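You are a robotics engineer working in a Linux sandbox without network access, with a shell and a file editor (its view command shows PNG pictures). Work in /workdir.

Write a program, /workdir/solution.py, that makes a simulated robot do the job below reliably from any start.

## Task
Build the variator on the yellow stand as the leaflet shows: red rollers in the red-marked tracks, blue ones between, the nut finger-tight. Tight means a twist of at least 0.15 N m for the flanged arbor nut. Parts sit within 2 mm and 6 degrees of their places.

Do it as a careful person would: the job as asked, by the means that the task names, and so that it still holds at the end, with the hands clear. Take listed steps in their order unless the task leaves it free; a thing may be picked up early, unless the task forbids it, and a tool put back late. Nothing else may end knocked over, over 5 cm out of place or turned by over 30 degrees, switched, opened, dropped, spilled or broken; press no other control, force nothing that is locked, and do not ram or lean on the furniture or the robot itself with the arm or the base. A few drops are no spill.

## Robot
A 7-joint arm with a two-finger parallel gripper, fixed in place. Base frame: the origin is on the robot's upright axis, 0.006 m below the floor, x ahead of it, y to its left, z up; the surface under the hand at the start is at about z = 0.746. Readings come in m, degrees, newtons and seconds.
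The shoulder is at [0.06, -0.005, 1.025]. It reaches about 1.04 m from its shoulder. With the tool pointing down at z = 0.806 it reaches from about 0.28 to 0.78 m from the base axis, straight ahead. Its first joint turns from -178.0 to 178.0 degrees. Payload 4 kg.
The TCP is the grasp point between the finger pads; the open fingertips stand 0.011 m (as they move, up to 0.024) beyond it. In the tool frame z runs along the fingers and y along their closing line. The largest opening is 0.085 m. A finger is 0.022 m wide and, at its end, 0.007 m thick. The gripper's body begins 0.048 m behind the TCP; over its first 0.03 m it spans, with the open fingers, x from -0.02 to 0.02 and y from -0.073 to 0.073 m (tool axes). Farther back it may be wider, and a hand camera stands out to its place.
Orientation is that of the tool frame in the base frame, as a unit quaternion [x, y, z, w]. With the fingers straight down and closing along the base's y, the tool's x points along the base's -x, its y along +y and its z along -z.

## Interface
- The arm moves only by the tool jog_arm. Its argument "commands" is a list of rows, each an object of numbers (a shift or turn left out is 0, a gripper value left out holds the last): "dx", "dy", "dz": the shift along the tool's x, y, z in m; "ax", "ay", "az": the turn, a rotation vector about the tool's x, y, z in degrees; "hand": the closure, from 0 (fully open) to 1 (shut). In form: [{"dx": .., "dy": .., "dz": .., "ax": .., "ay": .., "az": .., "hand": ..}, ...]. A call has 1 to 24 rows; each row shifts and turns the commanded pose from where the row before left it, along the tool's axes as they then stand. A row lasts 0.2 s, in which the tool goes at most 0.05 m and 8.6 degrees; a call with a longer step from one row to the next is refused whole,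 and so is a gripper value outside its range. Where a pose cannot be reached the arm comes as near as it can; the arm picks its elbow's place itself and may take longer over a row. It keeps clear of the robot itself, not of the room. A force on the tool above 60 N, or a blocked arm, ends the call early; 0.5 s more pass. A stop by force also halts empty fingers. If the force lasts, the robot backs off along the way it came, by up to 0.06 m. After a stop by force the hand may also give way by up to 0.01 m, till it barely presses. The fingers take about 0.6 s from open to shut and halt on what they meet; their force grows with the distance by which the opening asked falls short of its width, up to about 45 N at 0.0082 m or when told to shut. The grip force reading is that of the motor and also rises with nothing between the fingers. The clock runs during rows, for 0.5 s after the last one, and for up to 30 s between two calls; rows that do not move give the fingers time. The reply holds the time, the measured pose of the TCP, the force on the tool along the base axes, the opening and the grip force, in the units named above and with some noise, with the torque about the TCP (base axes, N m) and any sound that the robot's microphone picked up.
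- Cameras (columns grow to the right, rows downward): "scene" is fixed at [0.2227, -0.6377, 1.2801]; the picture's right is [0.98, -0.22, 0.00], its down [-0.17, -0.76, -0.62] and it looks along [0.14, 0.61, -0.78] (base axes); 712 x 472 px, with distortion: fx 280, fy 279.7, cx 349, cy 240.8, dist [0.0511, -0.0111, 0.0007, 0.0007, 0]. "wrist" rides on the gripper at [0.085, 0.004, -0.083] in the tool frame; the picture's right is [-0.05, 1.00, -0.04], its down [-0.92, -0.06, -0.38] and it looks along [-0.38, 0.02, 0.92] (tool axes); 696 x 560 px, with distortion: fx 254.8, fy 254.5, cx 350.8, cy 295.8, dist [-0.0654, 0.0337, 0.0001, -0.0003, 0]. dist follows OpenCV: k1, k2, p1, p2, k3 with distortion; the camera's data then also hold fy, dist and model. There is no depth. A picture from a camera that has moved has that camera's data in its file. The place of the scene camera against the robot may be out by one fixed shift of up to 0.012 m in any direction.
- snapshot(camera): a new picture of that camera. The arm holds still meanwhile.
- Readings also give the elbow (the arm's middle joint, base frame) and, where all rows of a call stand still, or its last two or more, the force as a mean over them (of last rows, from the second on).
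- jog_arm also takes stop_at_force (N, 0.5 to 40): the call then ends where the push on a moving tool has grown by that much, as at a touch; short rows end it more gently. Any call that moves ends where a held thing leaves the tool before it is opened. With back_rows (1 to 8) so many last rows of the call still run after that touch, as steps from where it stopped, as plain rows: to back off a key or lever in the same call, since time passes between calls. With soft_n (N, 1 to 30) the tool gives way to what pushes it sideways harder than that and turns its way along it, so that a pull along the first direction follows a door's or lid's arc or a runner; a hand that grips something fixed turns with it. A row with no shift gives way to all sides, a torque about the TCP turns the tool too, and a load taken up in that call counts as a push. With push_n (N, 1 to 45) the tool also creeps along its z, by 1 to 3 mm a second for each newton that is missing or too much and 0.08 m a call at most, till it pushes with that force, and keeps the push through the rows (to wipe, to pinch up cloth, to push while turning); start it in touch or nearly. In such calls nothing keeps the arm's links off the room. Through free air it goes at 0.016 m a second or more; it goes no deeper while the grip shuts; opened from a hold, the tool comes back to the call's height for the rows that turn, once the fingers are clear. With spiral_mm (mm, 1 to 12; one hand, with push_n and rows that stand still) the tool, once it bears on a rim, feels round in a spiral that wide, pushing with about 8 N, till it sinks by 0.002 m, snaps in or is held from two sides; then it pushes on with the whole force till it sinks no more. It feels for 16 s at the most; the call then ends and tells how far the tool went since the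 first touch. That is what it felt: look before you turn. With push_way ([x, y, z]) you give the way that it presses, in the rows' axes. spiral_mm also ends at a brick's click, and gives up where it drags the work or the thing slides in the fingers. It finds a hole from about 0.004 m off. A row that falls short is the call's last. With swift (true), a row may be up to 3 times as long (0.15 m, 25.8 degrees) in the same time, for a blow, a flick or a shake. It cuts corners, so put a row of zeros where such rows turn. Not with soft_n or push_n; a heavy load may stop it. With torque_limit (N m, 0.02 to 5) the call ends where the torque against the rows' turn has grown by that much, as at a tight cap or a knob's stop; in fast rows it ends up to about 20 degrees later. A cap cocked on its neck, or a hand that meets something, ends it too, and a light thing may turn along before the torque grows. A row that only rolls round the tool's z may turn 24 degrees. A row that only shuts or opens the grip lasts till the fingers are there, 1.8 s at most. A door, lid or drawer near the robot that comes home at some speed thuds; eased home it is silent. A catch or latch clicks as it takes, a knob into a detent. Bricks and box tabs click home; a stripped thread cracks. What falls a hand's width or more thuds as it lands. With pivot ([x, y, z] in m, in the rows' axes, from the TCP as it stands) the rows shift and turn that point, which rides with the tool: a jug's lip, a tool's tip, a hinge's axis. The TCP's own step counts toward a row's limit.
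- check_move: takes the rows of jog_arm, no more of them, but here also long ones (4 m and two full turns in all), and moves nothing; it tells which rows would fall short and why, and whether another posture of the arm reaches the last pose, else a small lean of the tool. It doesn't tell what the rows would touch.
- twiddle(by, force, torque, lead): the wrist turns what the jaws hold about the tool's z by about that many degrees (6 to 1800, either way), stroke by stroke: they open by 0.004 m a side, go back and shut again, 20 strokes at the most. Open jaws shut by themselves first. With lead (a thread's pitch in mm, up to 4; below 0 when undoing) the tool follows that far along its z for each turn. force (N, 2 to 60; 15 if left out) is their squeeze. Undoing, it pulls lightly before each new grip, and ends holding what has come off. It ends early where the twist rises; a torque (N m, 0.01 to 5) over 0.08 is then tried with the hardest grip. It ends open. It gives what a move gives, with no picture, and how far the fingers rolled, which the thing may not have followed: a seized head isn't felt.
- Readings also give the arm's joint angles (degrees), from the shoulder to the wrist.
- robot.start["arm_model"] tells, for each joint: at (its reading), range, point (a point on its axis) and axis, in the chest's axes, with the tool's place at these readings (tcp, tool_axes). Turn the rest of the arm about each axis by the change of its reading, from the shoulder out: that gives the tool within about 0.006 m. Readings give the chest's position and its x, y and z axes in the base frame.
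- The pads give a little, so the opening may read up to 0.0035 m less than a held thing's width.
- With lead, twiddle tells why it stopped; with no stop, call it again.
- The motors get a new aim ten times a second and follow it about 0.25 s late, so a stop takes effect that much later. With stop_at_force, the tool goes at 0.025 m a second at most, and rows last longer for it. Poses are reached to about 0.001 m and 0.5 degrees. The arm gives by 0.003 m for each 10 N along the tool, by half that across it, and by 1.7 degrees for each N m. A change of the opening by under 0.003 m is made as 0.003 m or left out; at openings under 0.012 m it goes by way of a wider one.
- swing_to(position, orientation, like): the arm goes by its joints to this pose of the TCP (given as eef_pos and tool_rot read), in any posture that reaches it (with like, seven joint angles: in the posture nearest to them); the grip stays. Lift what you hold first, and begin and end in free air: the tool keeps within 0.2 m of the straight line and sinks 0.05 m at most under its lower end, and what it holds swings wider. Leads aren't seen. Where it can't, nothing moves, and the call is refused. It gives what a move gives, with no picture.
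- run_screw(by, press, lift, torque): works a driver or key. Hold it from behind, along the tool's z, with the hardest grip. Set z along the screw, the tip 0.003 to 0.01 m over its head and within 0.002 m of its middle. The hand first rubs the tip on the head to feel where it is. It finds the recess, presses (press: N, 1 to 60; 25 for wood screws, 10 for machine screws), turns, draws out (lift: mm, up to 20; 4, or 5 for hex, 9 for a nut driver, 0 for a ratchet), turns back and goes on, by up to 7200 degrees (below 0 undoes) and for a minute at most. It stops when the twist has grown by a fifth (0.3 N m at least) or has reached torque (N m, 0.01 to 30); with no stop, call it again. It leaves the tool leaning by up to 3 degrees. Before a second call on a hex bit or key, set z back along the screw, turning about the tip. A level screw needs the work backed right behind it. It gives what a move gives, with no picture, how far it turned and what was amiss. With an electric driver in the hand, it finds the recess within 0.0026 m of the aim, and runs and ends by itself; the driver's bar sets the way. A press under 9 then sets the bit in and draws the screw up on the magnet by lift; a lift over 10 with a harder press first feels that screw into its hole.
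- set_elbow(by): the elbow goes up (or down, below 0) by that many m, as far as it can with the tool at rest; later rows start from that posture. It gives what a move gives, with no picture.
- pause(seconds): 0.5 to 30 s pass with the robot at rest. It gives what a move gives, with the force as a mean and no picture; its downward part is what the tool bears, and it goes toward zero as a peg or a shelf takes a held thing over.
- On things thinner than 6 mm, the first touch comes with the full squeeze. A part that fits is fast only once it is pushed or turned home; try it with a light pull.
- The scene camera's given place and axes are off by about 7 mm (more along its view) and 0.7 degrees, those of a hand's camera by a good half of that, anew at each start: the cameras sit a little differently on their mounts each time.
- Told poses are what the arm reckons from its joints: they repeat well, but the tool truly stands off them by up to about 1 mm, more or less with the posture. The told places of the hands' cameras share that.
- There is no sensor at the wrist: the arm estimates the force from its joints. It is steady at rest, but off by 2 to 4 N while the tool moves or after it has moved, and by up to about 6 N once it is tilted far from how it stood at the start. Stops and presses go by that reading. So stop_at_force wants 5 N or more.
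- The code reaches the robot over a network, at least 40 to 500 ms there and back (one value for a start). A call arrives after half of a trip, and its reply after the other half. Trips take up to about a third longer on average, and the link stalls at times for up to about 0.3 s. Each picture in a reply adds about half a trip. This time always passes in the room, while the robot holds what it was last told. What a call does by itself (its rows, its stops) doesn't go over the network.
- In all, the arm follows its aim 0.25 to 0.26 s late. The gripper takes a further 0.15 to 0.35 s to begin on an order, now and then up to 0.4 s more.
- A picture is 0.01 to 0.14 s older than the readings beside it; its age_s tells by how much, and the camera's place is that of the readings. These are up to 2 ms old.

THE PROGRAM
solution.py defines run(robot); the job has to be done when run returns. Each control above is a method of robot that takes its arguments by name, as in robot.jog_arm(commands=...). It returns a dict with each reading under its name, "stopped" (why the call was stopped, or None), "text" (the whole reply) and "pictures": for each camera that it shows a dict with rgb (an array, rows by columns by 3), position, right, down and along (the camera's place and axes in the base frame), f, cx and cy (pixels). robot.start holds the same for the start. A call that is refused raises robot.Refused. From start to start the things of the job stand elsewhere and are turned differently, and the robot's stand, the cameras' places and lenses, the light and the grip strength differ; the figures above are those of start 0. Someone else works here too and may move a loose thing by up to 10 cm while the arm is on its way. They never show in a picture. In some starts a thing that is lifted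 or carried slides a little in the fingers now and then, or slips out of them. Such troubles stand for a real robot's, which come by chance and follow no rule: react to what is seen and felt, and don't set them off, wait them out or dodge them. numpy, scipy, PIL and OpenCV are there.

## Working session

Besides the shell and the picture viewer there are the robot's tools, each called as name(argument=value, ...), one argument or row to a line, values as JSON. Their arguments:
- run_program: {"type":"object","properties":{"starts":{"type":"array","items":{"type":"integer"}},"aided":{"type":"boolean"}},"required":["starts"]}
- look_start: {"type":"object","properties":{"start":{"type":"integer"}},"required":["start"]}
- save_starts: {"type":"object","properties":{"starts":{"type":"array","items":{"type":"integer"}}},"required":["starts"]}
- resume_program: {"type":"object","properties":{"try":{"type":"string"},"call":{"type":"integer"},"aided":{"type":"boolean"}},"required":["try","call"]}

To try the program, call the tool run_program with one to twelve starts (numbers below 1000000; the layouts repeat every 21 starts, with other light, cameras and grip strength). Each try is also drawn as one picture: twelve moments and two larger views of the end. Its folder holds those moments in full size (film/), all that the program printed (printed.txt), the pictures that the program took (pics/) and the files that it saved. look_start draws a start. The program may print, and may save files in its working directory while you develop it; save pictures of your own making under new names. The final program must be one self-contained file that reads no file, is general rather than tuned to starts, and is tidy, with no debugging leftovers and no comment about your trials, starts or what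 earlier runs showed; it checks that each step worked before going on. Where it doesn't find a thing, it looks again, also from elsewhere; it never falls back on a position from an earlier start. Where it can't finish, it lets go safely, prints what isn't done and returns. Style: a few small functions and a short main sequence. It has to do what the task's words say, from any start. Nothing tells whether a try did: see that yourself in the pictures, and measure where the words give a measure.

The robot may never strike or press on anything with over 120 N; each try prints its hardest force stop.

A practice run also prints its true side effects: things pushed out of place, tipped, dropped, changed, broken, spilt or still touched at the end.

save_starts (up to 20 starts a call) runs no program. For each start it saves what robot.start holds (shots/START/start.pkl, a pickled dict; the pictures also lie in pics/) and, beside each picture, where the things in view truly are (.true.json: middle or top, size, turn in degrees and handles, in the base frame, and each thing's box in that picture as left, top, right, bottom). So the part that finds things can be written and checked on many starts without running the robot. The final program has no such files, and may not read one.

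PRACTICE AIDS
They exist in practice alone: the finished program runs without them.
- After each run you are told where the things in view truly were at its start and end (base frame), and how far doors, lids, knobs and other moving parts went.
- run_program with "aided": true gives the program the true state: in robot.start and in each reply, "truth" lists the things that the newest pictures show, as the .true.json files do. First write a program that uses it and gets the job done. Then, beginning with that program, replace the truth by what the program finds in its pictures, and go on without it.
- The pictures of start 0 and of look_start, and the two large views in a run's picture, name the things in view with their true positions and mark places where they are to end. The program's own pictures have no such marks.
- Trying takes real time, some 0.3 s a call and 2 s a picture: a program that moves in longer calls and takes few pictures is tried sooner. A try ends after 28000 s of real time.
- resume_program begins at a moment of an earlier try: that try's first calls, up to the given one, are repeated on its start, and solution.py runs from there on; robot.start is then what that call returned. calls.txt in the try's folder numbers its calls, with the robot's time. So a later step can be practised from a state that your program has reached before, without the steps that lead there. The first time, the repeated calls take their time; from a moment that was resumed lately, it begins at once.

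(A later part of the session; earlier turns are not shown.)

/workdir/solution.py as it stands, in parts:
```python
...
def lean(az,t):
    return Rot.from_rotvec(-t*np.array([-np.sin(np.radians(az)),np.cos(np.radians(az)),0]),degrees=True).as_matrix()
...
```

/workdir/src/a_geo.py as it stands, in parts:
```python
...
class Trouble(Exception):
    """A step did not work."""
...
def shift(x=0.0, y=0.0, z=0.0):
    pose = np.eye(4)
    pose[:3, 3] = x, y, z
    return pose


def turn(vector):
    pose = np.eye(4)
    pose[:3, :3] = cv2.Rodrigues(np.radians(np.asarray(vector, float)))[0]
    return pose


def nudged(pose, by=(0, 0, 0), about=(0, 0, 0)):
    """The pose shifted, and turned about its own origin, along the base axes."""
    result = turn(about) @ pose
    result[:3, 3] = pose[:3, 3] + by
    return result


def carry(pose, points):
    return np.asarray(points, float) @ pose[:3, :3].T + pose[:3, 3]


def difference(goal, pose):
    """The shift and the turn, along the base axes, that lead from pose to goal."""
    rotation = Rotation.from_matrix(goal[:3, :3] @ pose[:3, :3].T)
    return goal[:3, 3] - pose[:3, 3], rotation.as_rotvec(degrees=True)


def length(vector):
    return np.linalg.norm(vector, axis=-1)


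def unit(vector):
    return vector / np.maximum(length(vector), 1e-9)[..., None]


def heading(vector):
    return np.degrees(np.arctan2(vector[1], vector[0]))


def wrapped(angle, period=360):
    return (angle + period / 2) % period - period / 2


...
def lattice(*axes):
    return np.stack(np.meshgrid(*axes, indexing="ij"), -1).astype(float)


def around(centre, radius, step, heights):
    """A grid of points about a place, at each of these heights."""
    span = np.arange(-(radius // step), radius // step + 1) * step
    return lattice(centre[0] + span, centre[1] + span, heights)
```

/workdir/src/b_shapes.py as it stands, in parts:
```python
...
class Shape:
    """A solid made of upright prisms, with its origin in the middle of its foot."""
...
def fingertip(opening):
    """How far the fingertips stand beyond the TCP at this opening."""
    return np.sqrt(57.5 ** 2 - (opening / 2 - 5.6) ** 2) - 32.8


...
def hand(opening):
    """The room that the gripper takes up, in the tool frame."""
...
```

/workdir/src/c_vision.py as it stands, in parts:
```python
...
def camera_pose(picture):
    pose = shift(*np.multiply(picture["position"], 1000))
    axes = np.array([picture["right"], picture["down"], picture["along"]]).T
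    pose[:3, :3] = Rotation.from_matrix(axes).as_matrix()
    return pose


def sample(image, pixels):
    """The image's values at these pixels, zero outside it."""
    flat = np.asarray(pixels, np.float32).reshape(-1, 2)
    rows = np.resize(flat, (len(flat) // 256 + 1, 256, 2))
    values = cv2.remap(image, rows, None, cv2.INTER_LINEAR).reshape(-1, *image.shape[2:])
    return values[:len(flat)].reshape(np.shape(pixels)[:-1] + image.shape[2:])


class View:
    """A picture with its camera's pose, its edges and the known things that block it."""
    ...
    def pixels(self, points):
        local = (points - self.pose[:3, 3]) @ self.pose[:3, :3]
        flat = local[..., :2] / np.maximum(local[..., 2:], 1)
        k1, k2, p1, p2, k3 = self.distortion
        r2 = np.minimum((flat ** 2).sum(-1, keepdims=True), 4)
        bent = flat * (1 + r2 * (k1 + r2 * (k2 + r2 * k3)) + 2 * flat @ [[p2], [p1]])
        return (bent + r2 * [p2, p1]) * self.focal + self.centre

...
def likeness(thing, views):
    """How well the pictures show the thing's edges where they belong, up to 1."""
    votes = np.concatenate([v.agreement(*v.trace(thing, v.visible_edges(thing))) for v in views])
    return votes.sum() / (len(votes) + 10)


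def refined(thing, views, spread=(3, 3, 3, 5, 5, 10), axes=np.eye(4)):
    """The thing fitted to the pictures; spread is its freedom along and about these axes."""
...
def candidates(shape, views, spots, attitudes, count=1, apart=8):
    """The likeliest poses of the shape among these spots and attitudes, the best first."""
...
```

View /workdir/tmp/a.png

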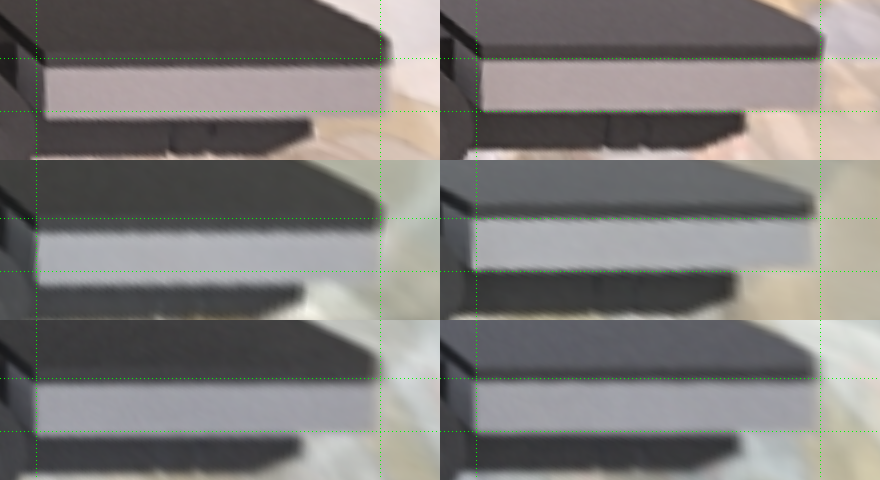

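```bash
kill -- -$(cat /tmp/bash_jobs.1000/54c5724f9f8d/pid); cd /workdir
cat > src/d_arm.py <<'E'

# ---------------------------------------------------------------- the arm

def downward(yaw):
    """The tool pointing down, with its camera on the side of this heading."""
    return turn(yaw * Z) @ turn(180 * X)


class Arm:
    """The robot's controls in poses and mm. aim is the commanded pose, pose the measured one."""

    def __init__(self, robot):
        self.robot = robot
        model = robot.start["arm_model"]
        base, shoulder, _, elbow, _, wrist, _ = np.multiply(model["point"], 1000)
        self.shoulder = np.multiply(robot.start["chest position"], 1000) + [*base[:2], shoulder[2]]
        self.links = length(np.diff([shoulder, elbow, wrist, np.multiply(model["tcp"], 1000)], axis=0))
        self.read(robot.start)

    def read(self, reply):
        self.pose = self.aim = shift(*np.multiply(reply["eef_pos"], 1000))
        self.pose[:3, :3] = Rotation.from_quat(reply["tool_rot"]).as_matrix()
        self.force, self.opening = np.array(reply["contact_force"]), reply["opening"] * 1000
        return reply

    def outward(self, point):
        return unit((point - self.shoulder) * [1, 1, 0])

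    def posture(self, pose):
        """The joint angles for this pose with the elbow up, or None if it is out of reach."""
        upper, fore, last = self.links
        wrist = carry(pose, -last * Z) - self.shoulder
        bend = (wrist @ wrist - upper ** 2 - fore ** 2) / (2 * upper * fore)
        if not -0.75 < bend < 0.95:
            return None
        elbow = np.arccos(bend)
        lift = (np.arctan2(length(wrist[:2]), wrist[2])
                - np.arctan2(fore * np.sin(elbow), upper + fore * bend))
        lift, elbow = np.degrees([lift, elbow])
        forearm = turn(heading(wrist) * Z) @ turn((lift + elbow) * Y)
        roll, pitch, spin = Rotation.from_matrix((forearm.T @ pose)[:3, :3]).as_euler("ZYZ", True)
        return [heading(wrist), lift, 0, elbow, -roll, pitch, wrapped(180 - spin)]

    def swing(self, goal):
        """Go through free air by the joints."""
        joints = self.posture(goal)
        if joints is None:
            raise Trouble("a place is out of reach")
        self.read(self.robot.swing_to(
            position=(goal[:3, 3] / 1000).tolist(), like=np.clip(joints, -170, 170).tolist(),
            orientation=Rotation.from_matrix(goal[:3, :3]).as_quat().tolist()))

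    def move(self, *goals, speed=150, **options):
        """Go in straight lines through the goals. False if something stopped the arm."""
        rows, here = [], self.aim
        for goal in goals:
            by, about = difference(goal, here)
            count = int(max(length(by) / (0.2 * speed), length(about) / 8)) + 1
            for _ in range(count):
                step = np.array([by / 1000, about]) @ here[:3, :3] / count
                rows.append(dict(zip(("dx", "dy", "dz", "ax", "ay", "az"), step.ravel().tolist())))
                here = nudged(here, by / count, about / count)
        for first in range(0, len(rows), 24):
            if self.read(self.robot.jog_arm(commands=rows[first:first + 24], **options))["stopped"]:
                return False
        self.aim = here
        return True

    def settle(self, goal):
        """Reach the goal closely. The arm skips tiny moves, so each correction goes by a detour."""
        for _ in range(4):
            by, about = difference(goal, self.pose)
            if length(by * [1, 1, 0.5]) < 0.2 and length(about) < 0.3:
                break
            aim = nudged(self.aim, by, about)
            self.move(nudged(aim, 3 * Z, 1.5 * Z), aim)
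        self.aim = self.pose

    def grip(self, opening):
        """Drive the fingers to this opening, or against what lies between them."""
        aim = self.aim
        self.read(self.robot.jog_arm(commands=[{"hand": float(np.clip(1 - opening / 85, 0, 1))}]))
        self.aim = aim

E
cat > src/e_eye.py <<'E'

# ---------------------------------------------------------------- the wrist camera

FINGER_STRIPS = [Prism(box(10.9, 11, y, y + 5.2), -26.3, 7.5) for y in (43.9, -49.1)]


class Eye:
    """The wrist camera. told is its place on the tool as given, mount as calibrated."""

    def __init__(self, arm):
        self.arm = arm
        self.told = self.mount = np.linalg.inv(arm.pose) @ camera_pose(self.picture())

    def picture(self):
        return self.arm.robot.snapshot(camera="wrist")["pictures"]["wrist"]

    def look(self):
        """A new view, which also holds the tool's pose at that moment."""
        picture = self.picture()
        tool = camera_pose(picture) @ np.linalg.inv(self.told)
        view = View(picture, tool @ self.mount, [Thing(hand(round(self.arm.opening)), tool)])
        view.tool = tool
        return view

    def vantage(self, target, distance, yaw=0, tilt=0):
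        """A tool pose that shows the target; yaw and tilt count from the way out from the robot."""
        out = self.arm.outward(target)
        for angle in range(tilt, 70, 3):
            pose = turn(angle * np.cross(out, Z)) @ downward(heading(out) + yaw)
            pose[:3, 3] = target - carry(pose, self.mount[:3, 3] + distance * unit(Z - 0.25 * X))
            if self.arm.posture(pose):
                break
        return pose

E
cat > dev/log.py <<'E'

# ---- development logging
import pickle as _pk
np.set_printoptions(precision=2,suppress=True,linewidth=200)
_LOG=open('log.txt','w')
_N=[0,0]
def log(*a): print(f'[{_N[0]}]',*a,file=_LOG,flush=True)
def fmt(T,ref=None):
    if ref is not None: T=np.linalg.inv(ref)@T
    ax=T[:3,2]*np.sign(T[2,2]+1e-9)
    return f"{T[:3,3]} lean{lean(ax)[:2].round(1)} yaw{heading(T[:3,0]):.1f}"
class Spy:
    def __init__(s,r): s.r=r; s.start=r.start; s.Refused=r.Refused; s.truth={}
    def __getattr__(s,name):
        def call(**k):
            rep=getattr(s.r,name)(**k); _N[0]+=1; s.last=rep
            for t in rep.get('truth') or []: s.truth[(t['name'],tuple(t['centre']))]=t
            if name!='snapshot':
                o={a:b for a,b in k.items() if a not in('commands','position','orientation','like')}
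                known=('time','eef_pos','tool_rot','contact_force','moment','opening','finger_force','joint','elbow','chest')
                extra=[l for l in rep['text'].split('\n') if not l.startswith(known)]
                log('   ',name,len(k.get('commands',[])),o or '',(np.array(rep['eef_pos'])*1000).round(1),'F',rep['contact_force'],'M',rep['moment'],'w',round(rep['opening']*1000,1),rep['finger_force'],'q37',rep['joint angles'][2::4],'t',rep['time'],extra or '')
            return rep
        return call
_look=Eye.look
_pic=Eye.picture
def _picture(self):
    self._p=_pic(self); return self._p
def _looked(self,*a,**k):
    v=_look(self,*a,**k); v.n=_N[0]
    _pk.dump(dict(self._p,tool=v.tool,mount=self.mount,told=self.told,opening=self.arm.opening,armpose=self.arm.pose),open(f'v{_N[0]:03d}.pkl','wb'))
    return v
Eye.look=_looked; Eye.picture=_picture
E
cat > dev/ex4.py <<'E'

def rough_stand(views):
    grid=lattice(np.arange(-300,900,4),np.arange(-900,900,4),[757])[:,:,0]
    best=[]
    for v in views:
        rgb=sample(v.rgb,v.pixels(grid))
        yel=(np.minimum(rgb[...,0],1.4*rgb[...,1])-rgb[...,2])/(rgb.max(2)+40)
        best.append(cv2.blur(yel,(31,31))-0.7*cv2.blur(yel,(61,61)))
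    return grid.reshape(-1,3)[np.max(best,0).argmax()]

def setup(robot):
    arm=Arm(robot); eye=Eye(arm)
    S=rough_stand([View(p,camera_pose(p)) for p in robot.start['pictures'].values()])
    arm.swing(eye.vantage(S,340)); views=[eye.look()]; S=rough_stand(views)
    st=next(candidates(Shape(STAND,.96),views,around(S,20,2,np.arange(722,772,8)),[turn((heading(arm.outward(S))-a)*Z) for a in range(0,180,3)]))
    S=st.pose[:3,3]; S[2]=746
    out=arm.outward(S); side=np.cross(Z,out)
    poses=[shift(*S+180*Z)@downward(heading(out)+a) for a in (-120,120,0)]
    poses+=[eye.vantage(S+u*side+v*out,330,0,12) for u,v in [(180,50),(380,20),(360,-140),(140,-130),(-120,-130),(-320,-100),(-320,80),(-140,80)]]
    errs=[]
    for p in poses:
        arm.swing(p); views.append(eye.look()); errs.append(np.r_[difference(np.linalg.inv(views[-1].tool)@arm.pose,np.eye(4))])
    fix=nudged(np.eye(4),*np.mean(errs,0).reshape(2,3)); log('told fix',np.mean(errs,0),np.std(errs,0))
    eye.told=np.linalg.inv(fix)@eye.told
    for v in views: v.tool=v.tool@fix
    fv=View(dict(eye._p,rgb=np.mean([v.rgb for v in views],0)),eye.mount); strips=Thing(Shape(FINGER_STRIPS),np.eye(4))
    mount,pose=eye.mount,st.pose
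    for used,nf,reach in ((4,0,(14,12,10,8,6,5,4,3,2)),(99,0,(6,5,4,3,2,1.5)),(99,10,(3,2,1.5,1,1))):
        def state(n): return nudged(mount,n[:3],n[3:6]),nudged(pose,n[6:9],n[9]*Z)@np.diag([1+n[10]]*3+[1])
        def scene(n):
            fv.pose,t=state(n)
            for w in views: w.pose=w.tool@fv.pose
            return [(w,Thing(st.shape,t)) for w in views[:used]]+[(fv,strips)]*nf
        n=fit(scene,[5,5,5,.5,.5,.5,5,5,8,3,.04],reach); scene(n); mount,pose=state(n)
        log('cal',np.r_[difference(mount,eye.told)],pose[:3,3],.96*pose[2,2],likeness(Thing(st.shape,pose),views),likeness(strips,[fv]))
    eye.mount=mount; k=.96*pose[2,2]; pose[:3,:3]/=pose[2,2]
    stand=Thing(Shape(STAND,k),pose)
    _pk.dump((eye.told,mount,pose,k,robot.truth),open('cal.pkl','wb'))
    return arm,eye,stand,k

inv=np.linalg.inv
def run(robot):
    robot=Spy(robot)
    if RESUME:
        arm=Arm(robot); eye=Eye(arm); eye.told,eye.mount,pose,k,robot.truth=_pk.loads(RESUME); stand=Thing(Shape(STAND,k),pose)
    else: arm,eye,stand,k=setup(robot)
    truth=list(robot.truth.values())
    table=stand.pose[2,3]; high=table+215
    def at_height(T,z): return nudged(T,(z-T[2,3])*Z)
    def travel(T):
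        if arm.pose[2,3]<high-5: arm.move(at_height(arm.aim,high))
        arm.swing(at_height(T,high)); arm.move(T)
    def pick(name,idx,prisms,width,tipz,yawf,roller=False):
        t=[t for t in truth if t['name'].startswith(name)][idx]; sh=Shape(prisms,k); width*=k
        pose=shift(*np.array(t['centre'])*1000)@turn(t['yaw']*Z)@(turn(90*X) if roller else np.eye(4))@shift(0,0,-sh.height/2)
        th=Thing(sh,pose)
        def grasp(th):
            c=carry(th.pose,[0,0,sh.height/2])+tipz*k*Z if roller else carry(th.pose,[0,0,tipz*k])
            out=heading(arm.outward(c))
            return shift(*c)@downward(yawf(th.pose,out))@shift(0,0,-fingertip(width))
        G=grasp(th)
        travel(G@shift(-35,0,-55)); arm.grip(width+9); v1=eye.look()
        arm.move(G@shift(0,0,-22)); v2=eye.look()
        f=refined(th,[v1,v2]); log(name,'found',fmt(f.pose,th.pose),round(f.score,2),'v',v1.n,v2.n)
        G=grasp(f)
        arm.settle(G@shift(0,0,-22)); arm.move(G,speed=25,stop_at_force=8)
        log('at grasp',fmt(arm.pose,G))
        arm.grip(width-9); held=inv(arm.pose)@f.pose
        log('width',width,arm.opening)
        return Thing(sh,held),width
    def place(held,width,seat,entry,target,spread,round_=True,yaw=None,press=1.0):
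        # seat(target)-> part pose ; entry: height over seat where it first meets
        def tool_for(held,P):
            if not round_: return P@inv(held.pose)
            T=downward(yaw); ax=(T@held.pose)[:3,2]; T=turn(-lean(ax))@T
            T[:3,3]=P[:3,3]-(T@held.pose)[:3,3]; return T
        T=nudged(tool_for(held,seat(target,held)),(entry+6)*Z)
        travel(T); v=eye.look()
        h=refined(Thing(held.shape,v.tool@held.pose),[v],spread,v.tool); v.blockers.append(h)
        tg=refined(target,[v],(2,2,.1,.01,.01,2))
        log('in hand',fmt(inv(v.tool)@h.pose),'was',fmt(held.pose),round(h.score,2),'target',fmt(tg.pose,target.pose),round(tg.score,2),'v',v.n)
        _pk.dump((h.pose,tg.pose),open(f'fit{v.n:03d}.pkl','wb'))
        held=Thing(held.shape,inv(v.tool)@h.pose)
        T=tool_for(held,seat(tg,held))
        arm.settle(nudged(T,(entry+4)*Z))
        ok=arm.move(nudged(T,-press*Z),speed=18,stop_at_force=10)
        log('down',ok,fmt(arm.pose,T)); v=eye.look()
        if arm.pose[2,3]>T[2,3]+2:
            rep=arm.read(robot.jog_arm(commands=[{}]*4,push_n=10,spiral_mm=3)); log('spiral',fmt(arm.pose,T))
            ok=arm.move(at_height(arm.pose,T[2,3]-1),speed=18,stop_at_force=10); log('down',ok,fmt(arm.pose,T))
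        if press<0 and round_: return
        guess=Thing(held.shape,arm.pose@held.pose)
        arm.grip(width+5); arm.move(nudged(arm.aim,30*Z)); v1=eye.look()
        arm.move(at_height(arm.aim,table+165)); arm.move(arm.aim@shift(-60,0,0)); v2=eye.look()
        f=refined(guess,[v1,v2]); log('placed',fmt(f.pose,stand.pose),'z/k',(f.pose[2,3]-table)/k,round(f.score,2),'v',v1.n,v2.n)
        return f
    out=heading(arm.outward(stand.pose[:3,3]))
    on=lambda z:(lambda t,h:t.pose@shift(0,0,z*k))
    free=lambda P,o:o
    RS=(1,1,.2,1,2,.01)
    exec(STEPS)
E
cat > dev/mk.py <<'E'
import sys,glob
s=''.join(open(f).read() for f in sorted(glob.glob('src/[a-e]_*.py')))+open('dev/log.py').read()+open('dev/ex4.py').read()
s+='RESUME=%r\n'%(open(sys.argv[1]+'/cal.pkl','rb').read() if len(sys.argv)>1 else None)
s=s.replace('    exec(STEPS)\n',''.join('    '+l for l in sys.stdin))
open('solution.py','w').write(s)
E
python3 dev/mk.py <<'E'
h,w=pick('finned',0,FINNED,29.6,22,free); f=place(h,w,on(22),99.5*k,stand,RS,yaw=out)
z=(f.pose[2,3]-table)/k+29
h,w=pick('brass',0,SHIM,32,-4,free); f=place(h,w,on(z),(121.5-z)*k,stand,RS,yaw=out)
z+=1.2
h,w=pick('long',0,BOSS,24,24,free); f=place(h,w,on(z),(121.5-z)*k,stand,RS,yaw=out)
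E
```

```text
(no output)
```

run_program(
  starts=[0],
  aided=true,
)

```text
start 0: the program ran to its end; ended at 172 s after 114 calls; force stops 0; side effects: none; picture: runs/010_start0/film.png
truly, at the start (base frame, m): finned drive face middle [0.611, -0.162, 0.768], turned -175.0 degrees; brass shim middle [0.211, -0.428, 0.764], turned 21.0 degrees; long sliding boss middle [0.407, -0.141, 0.773], turned 40.0 degrees; movable drive face middle [0.461, -0.207, 0.773], turned -179.0 degrees; red weight roller middle [0.345, -0.541, 0.764], turned -105.0 degrees; blue weight roller middle [0.272, -0.587, 0.763], turned -134.0 degrees; red weight roller middle [0.308, -0.576, 0.763], turned 38.0 degrees; blue weight roller middle [0.268, -0.54, 0.763], turned -131.0 degrees; red weight roller middle [0.314, -0.509, 0.763], turned -40.0 degrees; blue weight roller middle [0.27, -0.493, 0.763], turned 38.0 degrees; notched ramp plate middle [0.52, -0.064, 0.77], turned -29.0 degrees; slide guide middle [0.091, -0.489, 0.753], turned 83.0 degrees; slide guide middle [0.205, -0.504, 0.761], turned 156.0 degrees; slide guide middle [0.229, -0.562, 0.761], turned 139.0 degrees; short spacer collar middle [0.185, -0.462, 0.76], turned 17.0 degrees; arbor washer middle [0.124, -0.529, 0.764], turned -117.0 degrees
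truly, at the end (base frame, m): finned drive face middle [0.361, -0.366, 0.782], turned 147.0 degrees; brass shim middle [0.361, -0.366, 0.797], turned 41.0 degrees; long sliding boss middle [0.361, -0.366, 0.816], turned 11.0 degrees; movable drive face middle [0.461, -0.207, 0.773], turned -179.0 degrees; red weight roller middle [0.346, -0.541, 0.764], turned -106.0 degrees; blue weight roller middle [0.272, -0.586, 0.763], turned -135.0 degrees; red weight roller middle [0.309, -0.575, 0.763], turned 38.0 degrees; blue weight roller middle [0.268, -0.54, 0.763], turned -131.0 degrees; red weight roller middle [0.315, -0.509, 0.763], turned -40.0 degrees; blue weight roller middle [0.271, -0.493, 0.763], turned 37.0 degrees; notched ramp plate middle [0.52, -0.064, 0.77], turned -29.0 degrees; slide guide middle [0.091, -0.489, 0.753], turned 83.0 degrees; slide guide middle [0.205, -0.504, 0.761], turned 156.0 degrees; slide guide middle [0.229, -0.562, 0.761], turned 139.0 degrees; short spacer collar middle [0.185, -0.462, 0.76], turned 17.0 degrees; arbor washer middle [0.124, -0.529, 0.764], turned -118.0 degrees
```

```bash
cd /workdir; cat $(ls -d runs/*/ | tail -1)log.txt | tail -n +13 | cut -c1-260
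```

```text
[25] told fix [ 0.15 -0.25 -0.07  0.05 -0.04 -0.05] [0.13 0.2  0.25 0.06 0.06 0.05]
[25] cal [-0.81 -1.96  0.51  0.1  -0.34  0.02] [ 360.27 -365.91  750.83] 0.9536481334095854 0.7479234091147495 0.4815577355412275
[25] cal [-0.91 -1.02  3.39  0.23 -0.16  0.27] [ 360.41 -365.99  745.57] 0.9606267494790197 0.8323578906546838 0.638755797937651
[25] cal [-0.68 -1.53  3.43  0.16 -0.2   0.26] [ 360.44 -366.    745.51] 0.9610515024428582 0.8314977535443369 0.6990433621250315
[26]     swing_to 0  [ 577.6 -151.8  960.1] F [-1.2, -0.8, 0.7] M [0.15, -0.17, -0.09] w 85.2 0.0 q37 [0.1, 0.1] t 54.8 
[27]     jog_arm 4  [ 577.6 -151.9  854.1] F [0.7, 0.5, 1.2] M [-0.11, 0.11, -0.09] w 85.2 0.0 q37 [0.2, 0.1] t 56.1 
[28]     jog_arm 1  [ 577.6 -152.6  854.6] F [0.1, -0.4, 0.2] M [0.05, 0.13, -0.03] w 37.7 0.1 q37 [0.1, 0.1] t 57.5 ['mean force: [0.24, -0.28, 0.32]']
[30]     jog_arm 2  [ 611.3 -162.6  821.5] F [1.1, -0.3, 0.6] M [-0.04, 0.09, 0.03] w 37.7 0.1 q37 [0.3, 0.2] t 58.5 
[31] finned found [0.56 0.09 0.93] lean[-0.3 -0.6] yaw-1.9 0.78 v 29 31
[32]     jog_arm 2  [ 610.6 -162.1  822.3] F [-0.4, -0.7, 1.2] M [0.04, -0.01, 0.06] w 37.7 0.1 q37 [0.3, 0.6] t 59.6 
[33]     jog_arm 2  [ 610.7 -161.9  822. ] F [0.2, 0.7, 0.8] M [-0.15, 0.14, 0.18] w 37.7 0.1 q37 [0.5, 0.0] t 60.5 
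[34]     jog_arm 2  [ 610.7 -162.1  822.6] F [0.1, -1.9, 0.2] M [0.24, 0.15, 0.11] w 37.7 0.1 q37 [0.4, 0.2] t 61.5 
[35]     jog_arm 2  [ 610.5 -162.3  821.9] F [0.8, -0.6, 0.9] M [0.03, 0.19, 0.09] w 37.7 0.1 q37 [0.2, 0.5] t 62.4 
[36]     jog_arm 5 {'stop_at_force': 8} [ 610.2 -162.2  800.5] F [1.4, -0.7, 2.2] M [0.14, 0.29, 0.09] w 37.7 0.1 q37 [0.5, 0.2] t 64.0 
[36] at grasp [-0.46  0.1  -0.32] lean[-0.2  0.3] yaw0.2
[37]     jog_arm 1  [ 610.3 -162.2  800.6] F [1.8, -1.3, 1.8] M [0.18, 0.34, 0.1] w 29.3 38.5 q37 [0.5, 0.2] t 65.1 ['mean force: [1.5, -0.85, 2.01]']
[37] width 28.447124472308605 29.3
[38]     jog_arm 6  [ 610.2 -162.   961. ] F [-0.5, 0.5, -2.6] M [-0.2, -0.11, 0.07] w 29.3 38.3 q37 [0.8, 0.2] t 66.9 
[39]     swing_to 0  [ 359.3 -365.6  960.3] F [0.9, -0.3, -1.8] M [0.06, 0.28, 0.07] w 29.3 37.9 q37 [1.4, 0.2] t 69.1 
[40]     jog_arm 2  [ 360.1 -365.4  913.9] F [-0.2, -0.3, -0.4] M [0.0, -0.01, 0.0] w 29.3 38.4 q37 [1.4, 0.7] t 70.0 
[41] in hand [ 0.26 -0.11 45.64] lean[ 0.2 -0.6] yaw160.4 was [-0.08 -0.25 45.61] lean[ 0.3 -0.9] yaw160.4 0.74 target [-0.01 -0.27 -0.  ] lean[-0. -0.] yaw0.0 0.84 v 41
[42]     jog_arm 2  [ 360.4 -365.   911.5] F [1.1, -0.2, -1.3] M [-0.05, 0.21, -0.04] w 29.3 38.2 q37 [1.3, 0.9] t 71.1 
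[43]     jog_arm 2  [ 360.2 -365.7  912.6] F [0.7, -0.9, -0.7] M [0.09, 0.17, -0.03] w 29.3 38.3 q37 [1.5, 0.6] t 72.1 
[44]     jog_arm 2  [ 359.3 -364.7  912. ] F [1.6, 0.1, -2.1] M [-0.06, 0.19, -0.05] w 29.3 38.4 q37 [1.5, 0.6] t 73.0 
[45]     jog_arm 2  [ 360.5 -365.9  911.7] F [-0.5, -1.1, -2.3] M [0.21, -0.09, 0.03] w 29.3 38.3 q37 [1.5, 0.7] t 74.0 
[46]     jog_arm 24 {'stop_at_force': 10} [ 359.6 -365.2  825.8] F [4.2, -3.1, 0.3] M [0.01, 0.27, -0.02] w 29.3 38.1 q37 [1.5, 1.6] t 79.3 
[47]     jog_arm 4 {'stop_at_force': 10} [ 359.8 -365.2  814.4] F [2.1, -2.5, 5.3] M [0.08, 0.3, 0.01] w 29.3 38.4 q37 [1.5, 1.7] t 80.6 
[47] down True [-0.01  0.01 -2.1 ] lean[0.2 0.2] yaw-0.3
[49]     jog_arm 4 {'push_n': 10, 'spiral_mm': 3} [ 360.  -365.1  814.4] F [1.0, -0.2, 7.0] M [0.05, 0.27, -0.07] w 29.3 38.6 q37 [2.9, -0.8] t 97.5 ['mean force: [0.41, -0.74, 6.74]', 'the tool went since the first touch: [0.0002, 0.0001, 0.0]']
[49] spiral [ 0.04 -0.21 -2.11] lean[ 0.5 -0.5] yaw3.7
[50]     jog_arm 1 {'stop_at_force': 10} [ 360.  -365.2  814.4] F [0.0, 1.3, 13.3] M [0.0, 0.34, 0.17] w 29.3 38.3 q37 [3.0, -1.0] t 98.2 
[50] down True [ 0.11 -0.15 -2.1 ] lean[ 0.5 -0.3] yaw4.1
[51]     jog_arm 1  [ 359.9 -365.   814.4] F [0.7, 0.0, 1.2] M [0.02, 0.12, 0.0] w 33.1 0.0 q37 [3.1, -1.1] t 100.2 ['mean force: [0.77, -0.04, 1.26]']
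[52]     jog_arm 2  [ 359.9 -363.7  838.1] F [0.3, 0.6, -0.6] M [-0.09, 0.11, -0.12] w 33.1 0.1 q37 [3.3, -1.4] t 101.2 
[54]     jog_arm 3  [ 359.9 -363.8  908. ] F [-0.2, -0.5, 0.1] M [0.06, 0.1, -0.1] w 33.1 0.1 q37 [3.9, -1.7] t 102.4 
[55]     jog_arm 3  [ 325.3 -314.4  907.1] F [0.5, -0.6, -0.7] M [0.17, 0.1, -0.03] w 33.1 0.0 q37 [4.0, -2.5] t 103.6 
[56] placed [-0.19 -0.16 23.29] lean[-1.4 -0.3] yaw-84.1 z/k 24.2317616228103 0.49 v 53 56
[57]     jog_arm 2  [ 325.7 -314.4  957.3] F [0.5, 0.1, 0.1] M [0.03, 0.19, 0.05] w 33.1 0.0 q37 [4.4, -2.8] t 104.7 
[58]     swing_to 0  [ 198.5 -395.4  960.1] F [0.9, -0.5, 0.5] M [0.02, 0.17, 0.03] w 33.1 0.1 q37 [1.9, 0.9] t 106.4 
[59]     jog_arm 5  [ 200.3 -394.1  838.9] F [0.2, 0.3, 0.8] M [-0.06, 0.15, 0.06] w 33.1 0.0 q37 [2.3, 1.7] t 107.9 
[60]     jog_arm 1  [ 200.2 -394.   838.9] F [0.1, 0.3, 0.5] M [-0.06, 0.15, 0.05] w 40.3 0.1 q37 [2.3, 1.7] t 108.9 ['mean force: [0.15, 0.33, 0.54]']
[62]     jog_arm 2  [ 212.  -427.6  805.4] F [0.4, -0.1, 1.3] M [0.06, 0.21, 0.08] w 40.3 0.1 q37 [2.4, 2.1] t 110.1 
[63] brass found [ 0.09 -0.32  0.19] lean[-0.7 -1.2] yaw0.7 0.81 v 61 63
[64]     jog_arm 2  [ 210.6 -428.5  806.6] F [-0.2, -0.5, 0.8] M [0.12, 0.11, 0.03] w 40.3 0.0 q37 [2.5, 2.1] t 111.1 
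[65]     jog_arm 2  [ 211.8 -427.9  804.6] F [0.1, -0.4, 0.9] M [0.07, 0.16, 0.04] w 40.3 0.1 q37 [2.1, 2.6] t 112.1 
[66]     jog_arm 2  [ 211.2 -428.2  806.6] F [0.7, -0.1, 1.1] M [-0.07, 0.21, 0.07] w 40.3 0.1 q37 [2.5, 2.2] t 113.0 
[67]     jog_arm 2  [ 211.1 -428.9  805.3] F [1.1, -0.4, 0.9] M [0.01, 0.24, 0.05] w 40.3 0.0 q37 [2.5, 2.2] t 114.0 
[68]     jog_arm 5 {'stop_at_force': 8} [ 211.6 -428.   783.1] F [-0.4, -1.0, 0.5] M [0.05, -0.02, 0.09] w 40.3 0.0 q37 [2.5, 2.3] t 115.5 
[68] at grasp [-0.16 -0.39  0.53] lean[-0.2 -0. ] yaw0.1
[69]     jog_arm 1  [ 212.  -427.9  783.8] F [-0.7, -0.7, -0.5] M [-0.02, -0.11, 0.12] w 30.7 44.2 q37 [2.1, 2.7] t 117.2 ['mean force: [-0.67, -0.79, -0.08]']
[69] width 30.753648078171462 30.700000000000003
[70]     jog_arm 6  [ 210.8 -428.   959.9] F [0.7, -1.0, 0.1] M [0.14, 0.23, -0.07] w 30.7 44.1 q37 [2.0, 1.3] t 119.8 
[71]     swing_to 0  [ 360.9 -365.5  960.8] F [-0.4, -0.5, -0.3] M [0.09, -0.01, -0.01] w 30.7 44.6 q37 [0.3, -1.1] t 122.1 
[72]     jog_arm 3  [ 361.6 -364.6  887.6] F [-0.2, -0.6, 1.1] M [0.16, 0.09, 0.02] w 30.7 44.2 q37 [0.6, -0.8] t 123.3 
[73] in hand [ 0.11  0.03 20.23] lean[1.  0.8] yaw-92.3 was [-0.03  1.01 20.18] lean[0.8 0.4] yaw-92.3 0.78 target [-0.66 -0.48 -0.02] lean[ 0. -0.] yaw-0.0 0.59 v 73
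[74]     jog_arm 2  [ 360.6 -366.   887.4] F [0.1, -0.7, 0.0] M [0.12, 0.11, 0.02] w 30.7 44.5 q37 [0.6, -0.6] t 124.4 
[75]     jog_arm 2  [ 361.2 -364.8  886.2] F [0.5, -0.6, -0.1] M [0.09, 0.15, 0.0] w 30.7 44.0 q37 [0.6, -0.7] t 125.3 
[76]     jog_arm 2  [ 361.5 -364.6  886.5] F [-0.6, 0.9, 1.1] M [-0.08, -0.02, 0.07] w 30.7 44.0 q37 [0.8, -1.0] t 126.3 
[77]     jog_arm 2  [ 360.7 -365.1  886.4] F [-0.1, -0.9, -0.1] M [0.04, 0.08, 0.07] w 30.7 43.5 q37 [0.7, -0.7] t 127.2 
[78]     jog_arm 20 {'stop_at_force': 10} [ 361.5 -365.4  817. ] F [-2.2, 0.1, 2.3] M [0.01, 0.1, -0.06] w 30.7 44.3 q37 [1.0, -0.9] t 131.8 
[78] down True [ 0.59 -0.23 -0.14] lean[0.2 0.2] yaw0.3
[80]     jog_arm 1  [ 361.8 -365.2  816.8] F [1.1, -0.7, 0.1] M [0.04, 0.2, -0.07] w 35.5 0.0 q37 [1.0, -0.9] t 133.0 ['mean force: [-0.78, -0.32, 0.9]']
[81]     jog_arm 2  [ 361.3 -365.6  847.1] F [1.4, -0.4, -0.3] M [0.09, 0.36, -0.09] w 35.5 0.1 q37 [1.1, -0.8] t 134.0 
[83]     jog_arm 3  [ 361.6 -365.5  911. ] F [0.5, -0.6, -0.8] M [0.1, 0.18, -0.04] w 35.5 0.1 q37 [1.4, -0.6] t 136.0 
[84]     jog_arm 3  [ 324.  -318.6  911.5] F [2.0, -0.6, 0.0] M [0.14, 0.35, -0.01] w 35.5 0.1 q37 [1.5, -0.9] t 137.3 
[85] placed [-0.55 -0.08 50.32] lean[ 1.3 -0.7] yaw173.8 z/k 52.35429550290681 0.47 v 82 85
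[86]     jog_arm 2  [ 324.1 -318.6  960.8] F [0.2, -0.2, -0.2] M [0.01, -0.01, 0.07] w 35.5 0.1 q37 [1.8, -0.8] t 138.3 
[87]     swing_to 0  [ 374.6 -127.3  959.8] F [1.2, -0.7, 1.5] M [0.03, 0.23, -0.01] w 35.5 0.1 q37 [-0.2, 0.2] t 140.3 
[88]     jog_arm 4  [ 374.7 -127.6  857.1] F [0.0, 0.4, 0.7] M [-0.1, 0.04, -0.03] w 35.5 0.1 q37 [0.2, -0.1] t 141.8 
[89]     jog_arm 1  [ 374.3 -128.1  857.4] F [0.7, 0.8, 0.4] M [-0.14, 0.16, -0.01] w 32.4 0.0 q37 [0.0, 0.6] t 143.1 ['mean force: [0.46, 0.75, 0.42]']
[91]     jog_arm 2  [ 406.7 -141.3  824.6] F [0.8, -0.1, 0.5] M [0.02, 0.08, 0.1] w 32.4 0.1 q37 [0.2, 0.7] t 144.8 
[92] long found [-0.01  0.89 -0.72] lean[ 0.4 -0.2] yaw-5.5 0.6 v 90 92
[93]     jog_arm 2  [ 406.1 -140.3  822.8] F [0.2, -0.4, 0.5] M [0.05, 0.0, 0.04] w 32.4 0.1 q37 [0.1, 0.8] t 145.9 
[94]     jog_arm 2  [ 407.5 -140.   823.2] F [-0.3, -0.4, 0.3] M [-0.03, 0.02, -0.04] w 32.4 0.0 q37 [0.5, 0.2] t 146.9 
[95]     jog_arm 2  [ 405.5 -141.   822.9] F [0.0, 0.9, 0.1] M [-0.15, 0.08, 0.03] w 32.4 0.1 q37 [0.1, 1.0] t 147.8 
[96]     jog_arm 2  [ 406.6 -140.3  823.1] F [0.5, 0.1, 0.8] M [-0.02, 0.26, -0.05] w 32.4 0.1 q37 [0.6, 0.2] t 148.8 
[97]     jog_arm 5 {'stop_at_force': 8} [ 406.1 -140.5  801. ] F [1.5, 0.1, 0.1] M [-0.03, 0.19, -0.07] w 32.4 0.1 q37 [0.1, 0.9] t 150.3 
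[97] at grasp [-0.32  0.14 -0.  ] lean[ 0.2 -0. ] yaw0.1
[98]     jog_arm 1  [ 406.6 -140.6  801.1] F [0.6, 0.5, 0.5] M [-0.04, 0.1, -0.08] w 23.3 43.5 q37 [0.1, 0.9] t 151.9 ['mean force: [0.83, 0.38, 0.49]']
[98] width 23.065236058628596 23.3
[99]     jog_arm 6  [ 406.4 -140.9  959.8] F [1.5, -1.5, -0.9] M [0.12, 0.34, -0.11] w 23.3 43.9 q37 [0.6, 0.8] t 154.4 
[100]     swing_to 0  [ 360.1 -365.8  959.9] F [0.2, -0.8, -1.1] M [0.1, 0.09, -0.01] w 23.3 44.1 q37 [1.4, 0.4] t 157.2 
[101]     jog_arm 2  [ 361.1 -365.6  916.5] F [-0.5, 0.8, -0.8] M [-0.23, 0.06, 0.11] w 23.3 43.9 q37 [1.4, 0.8] t 158.1 
[102] in hand [-1.16 -0.08 47.54] lean[ 0.4 -0.3] yaw-56.7 was [-0.14 -0.01 47.56] lean[ 0.1 -0.1] yaw-56.7 0.81 target [-0.14 -0.43 -0.01] lean[0. 0.] yaw-0.0 0.59 v 102
[103]     jog_arm 2  [ 361.1 -366.4  913.6] F [-0.6, 0.1, 0.3] M [-0.06, 0.04, 0.06] w 23.3 44.8 q37 [1.4, 0.9] t 159.2 
[104]     jog_arm 2  [ 361.1 -366.1  913.6] F [0.3, -0.5, 0.1] M [0.02, 0.16, 0.11] w 23.3 44.0 q37 [1.7, 0.3] t 160.2 
[105]     jog_arm 2  [ 360.3 -366.6  913.9] F [0.8, -0.6, -0.6] M [-0.05, 0.25, 0.16] w 23.3 44.3 q37 [1.7, 0.4] t 161.1 
[106]     jog_arm 2  [ 361.2 -365.4  914.2] F [-0.4, -0.3, -0.4] M [-0.06, 0.03, 0.02] w 23.3 44.0 q37 [1.6, 0.6] t 162.0 
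[107]     jog_arm 20 {'stop_at_force': 10} [ 361.3 -365.8  843.9] F [1.6, 1.0, -0.1] M [-0.04, 0.27, -0.03] w 23.3 43.9 q37 [1.9, 0.6] t 166.6 
[107] down True [-0.06 -0.49  1.46] lean[-0.1 -0.1] yaw-0.0
[109]     jog_arm 1  [ 361.4 -366.3  844.2] F [0.5, 0.5, -0.3] M [-0.08, 0.11, -0.01] w 28.1 0.0 q37 [1.9, 0.7] t 168.1 ['mean force: [0.8, 0.67, -0.22]']
[110]     jog_arm 2  [ 361.4 -366.3  874.9] F [-0.2, 0.9, 0.5] M [-0.23, 0.19, -0.12] w 28.1 0.1 q37 [2.1, 0.6] t 169.2 
[112]     jog_arm 2  [ 361.6 -366.1  910.7] F [1.9, -0.7, -0.4] M [0.03, 0.48, 0.01] w 28.1 0.1 q37 [2.3, 0.7] t 170.4 
[113]     jog_arm 3  [ 323.3 -320.2  909.9] F [1.5, -0.9, 0.5] M [0.03, 0.27, -0.16] w 28.1 0.1 q37 [2.4, 0.5] t 171.6 
[114] placed [-0.03 -0.92 50.26] lean[ 0.  -0.1] yaw138.4 z/k 52.29331245606274 0.55 v 111 114
```

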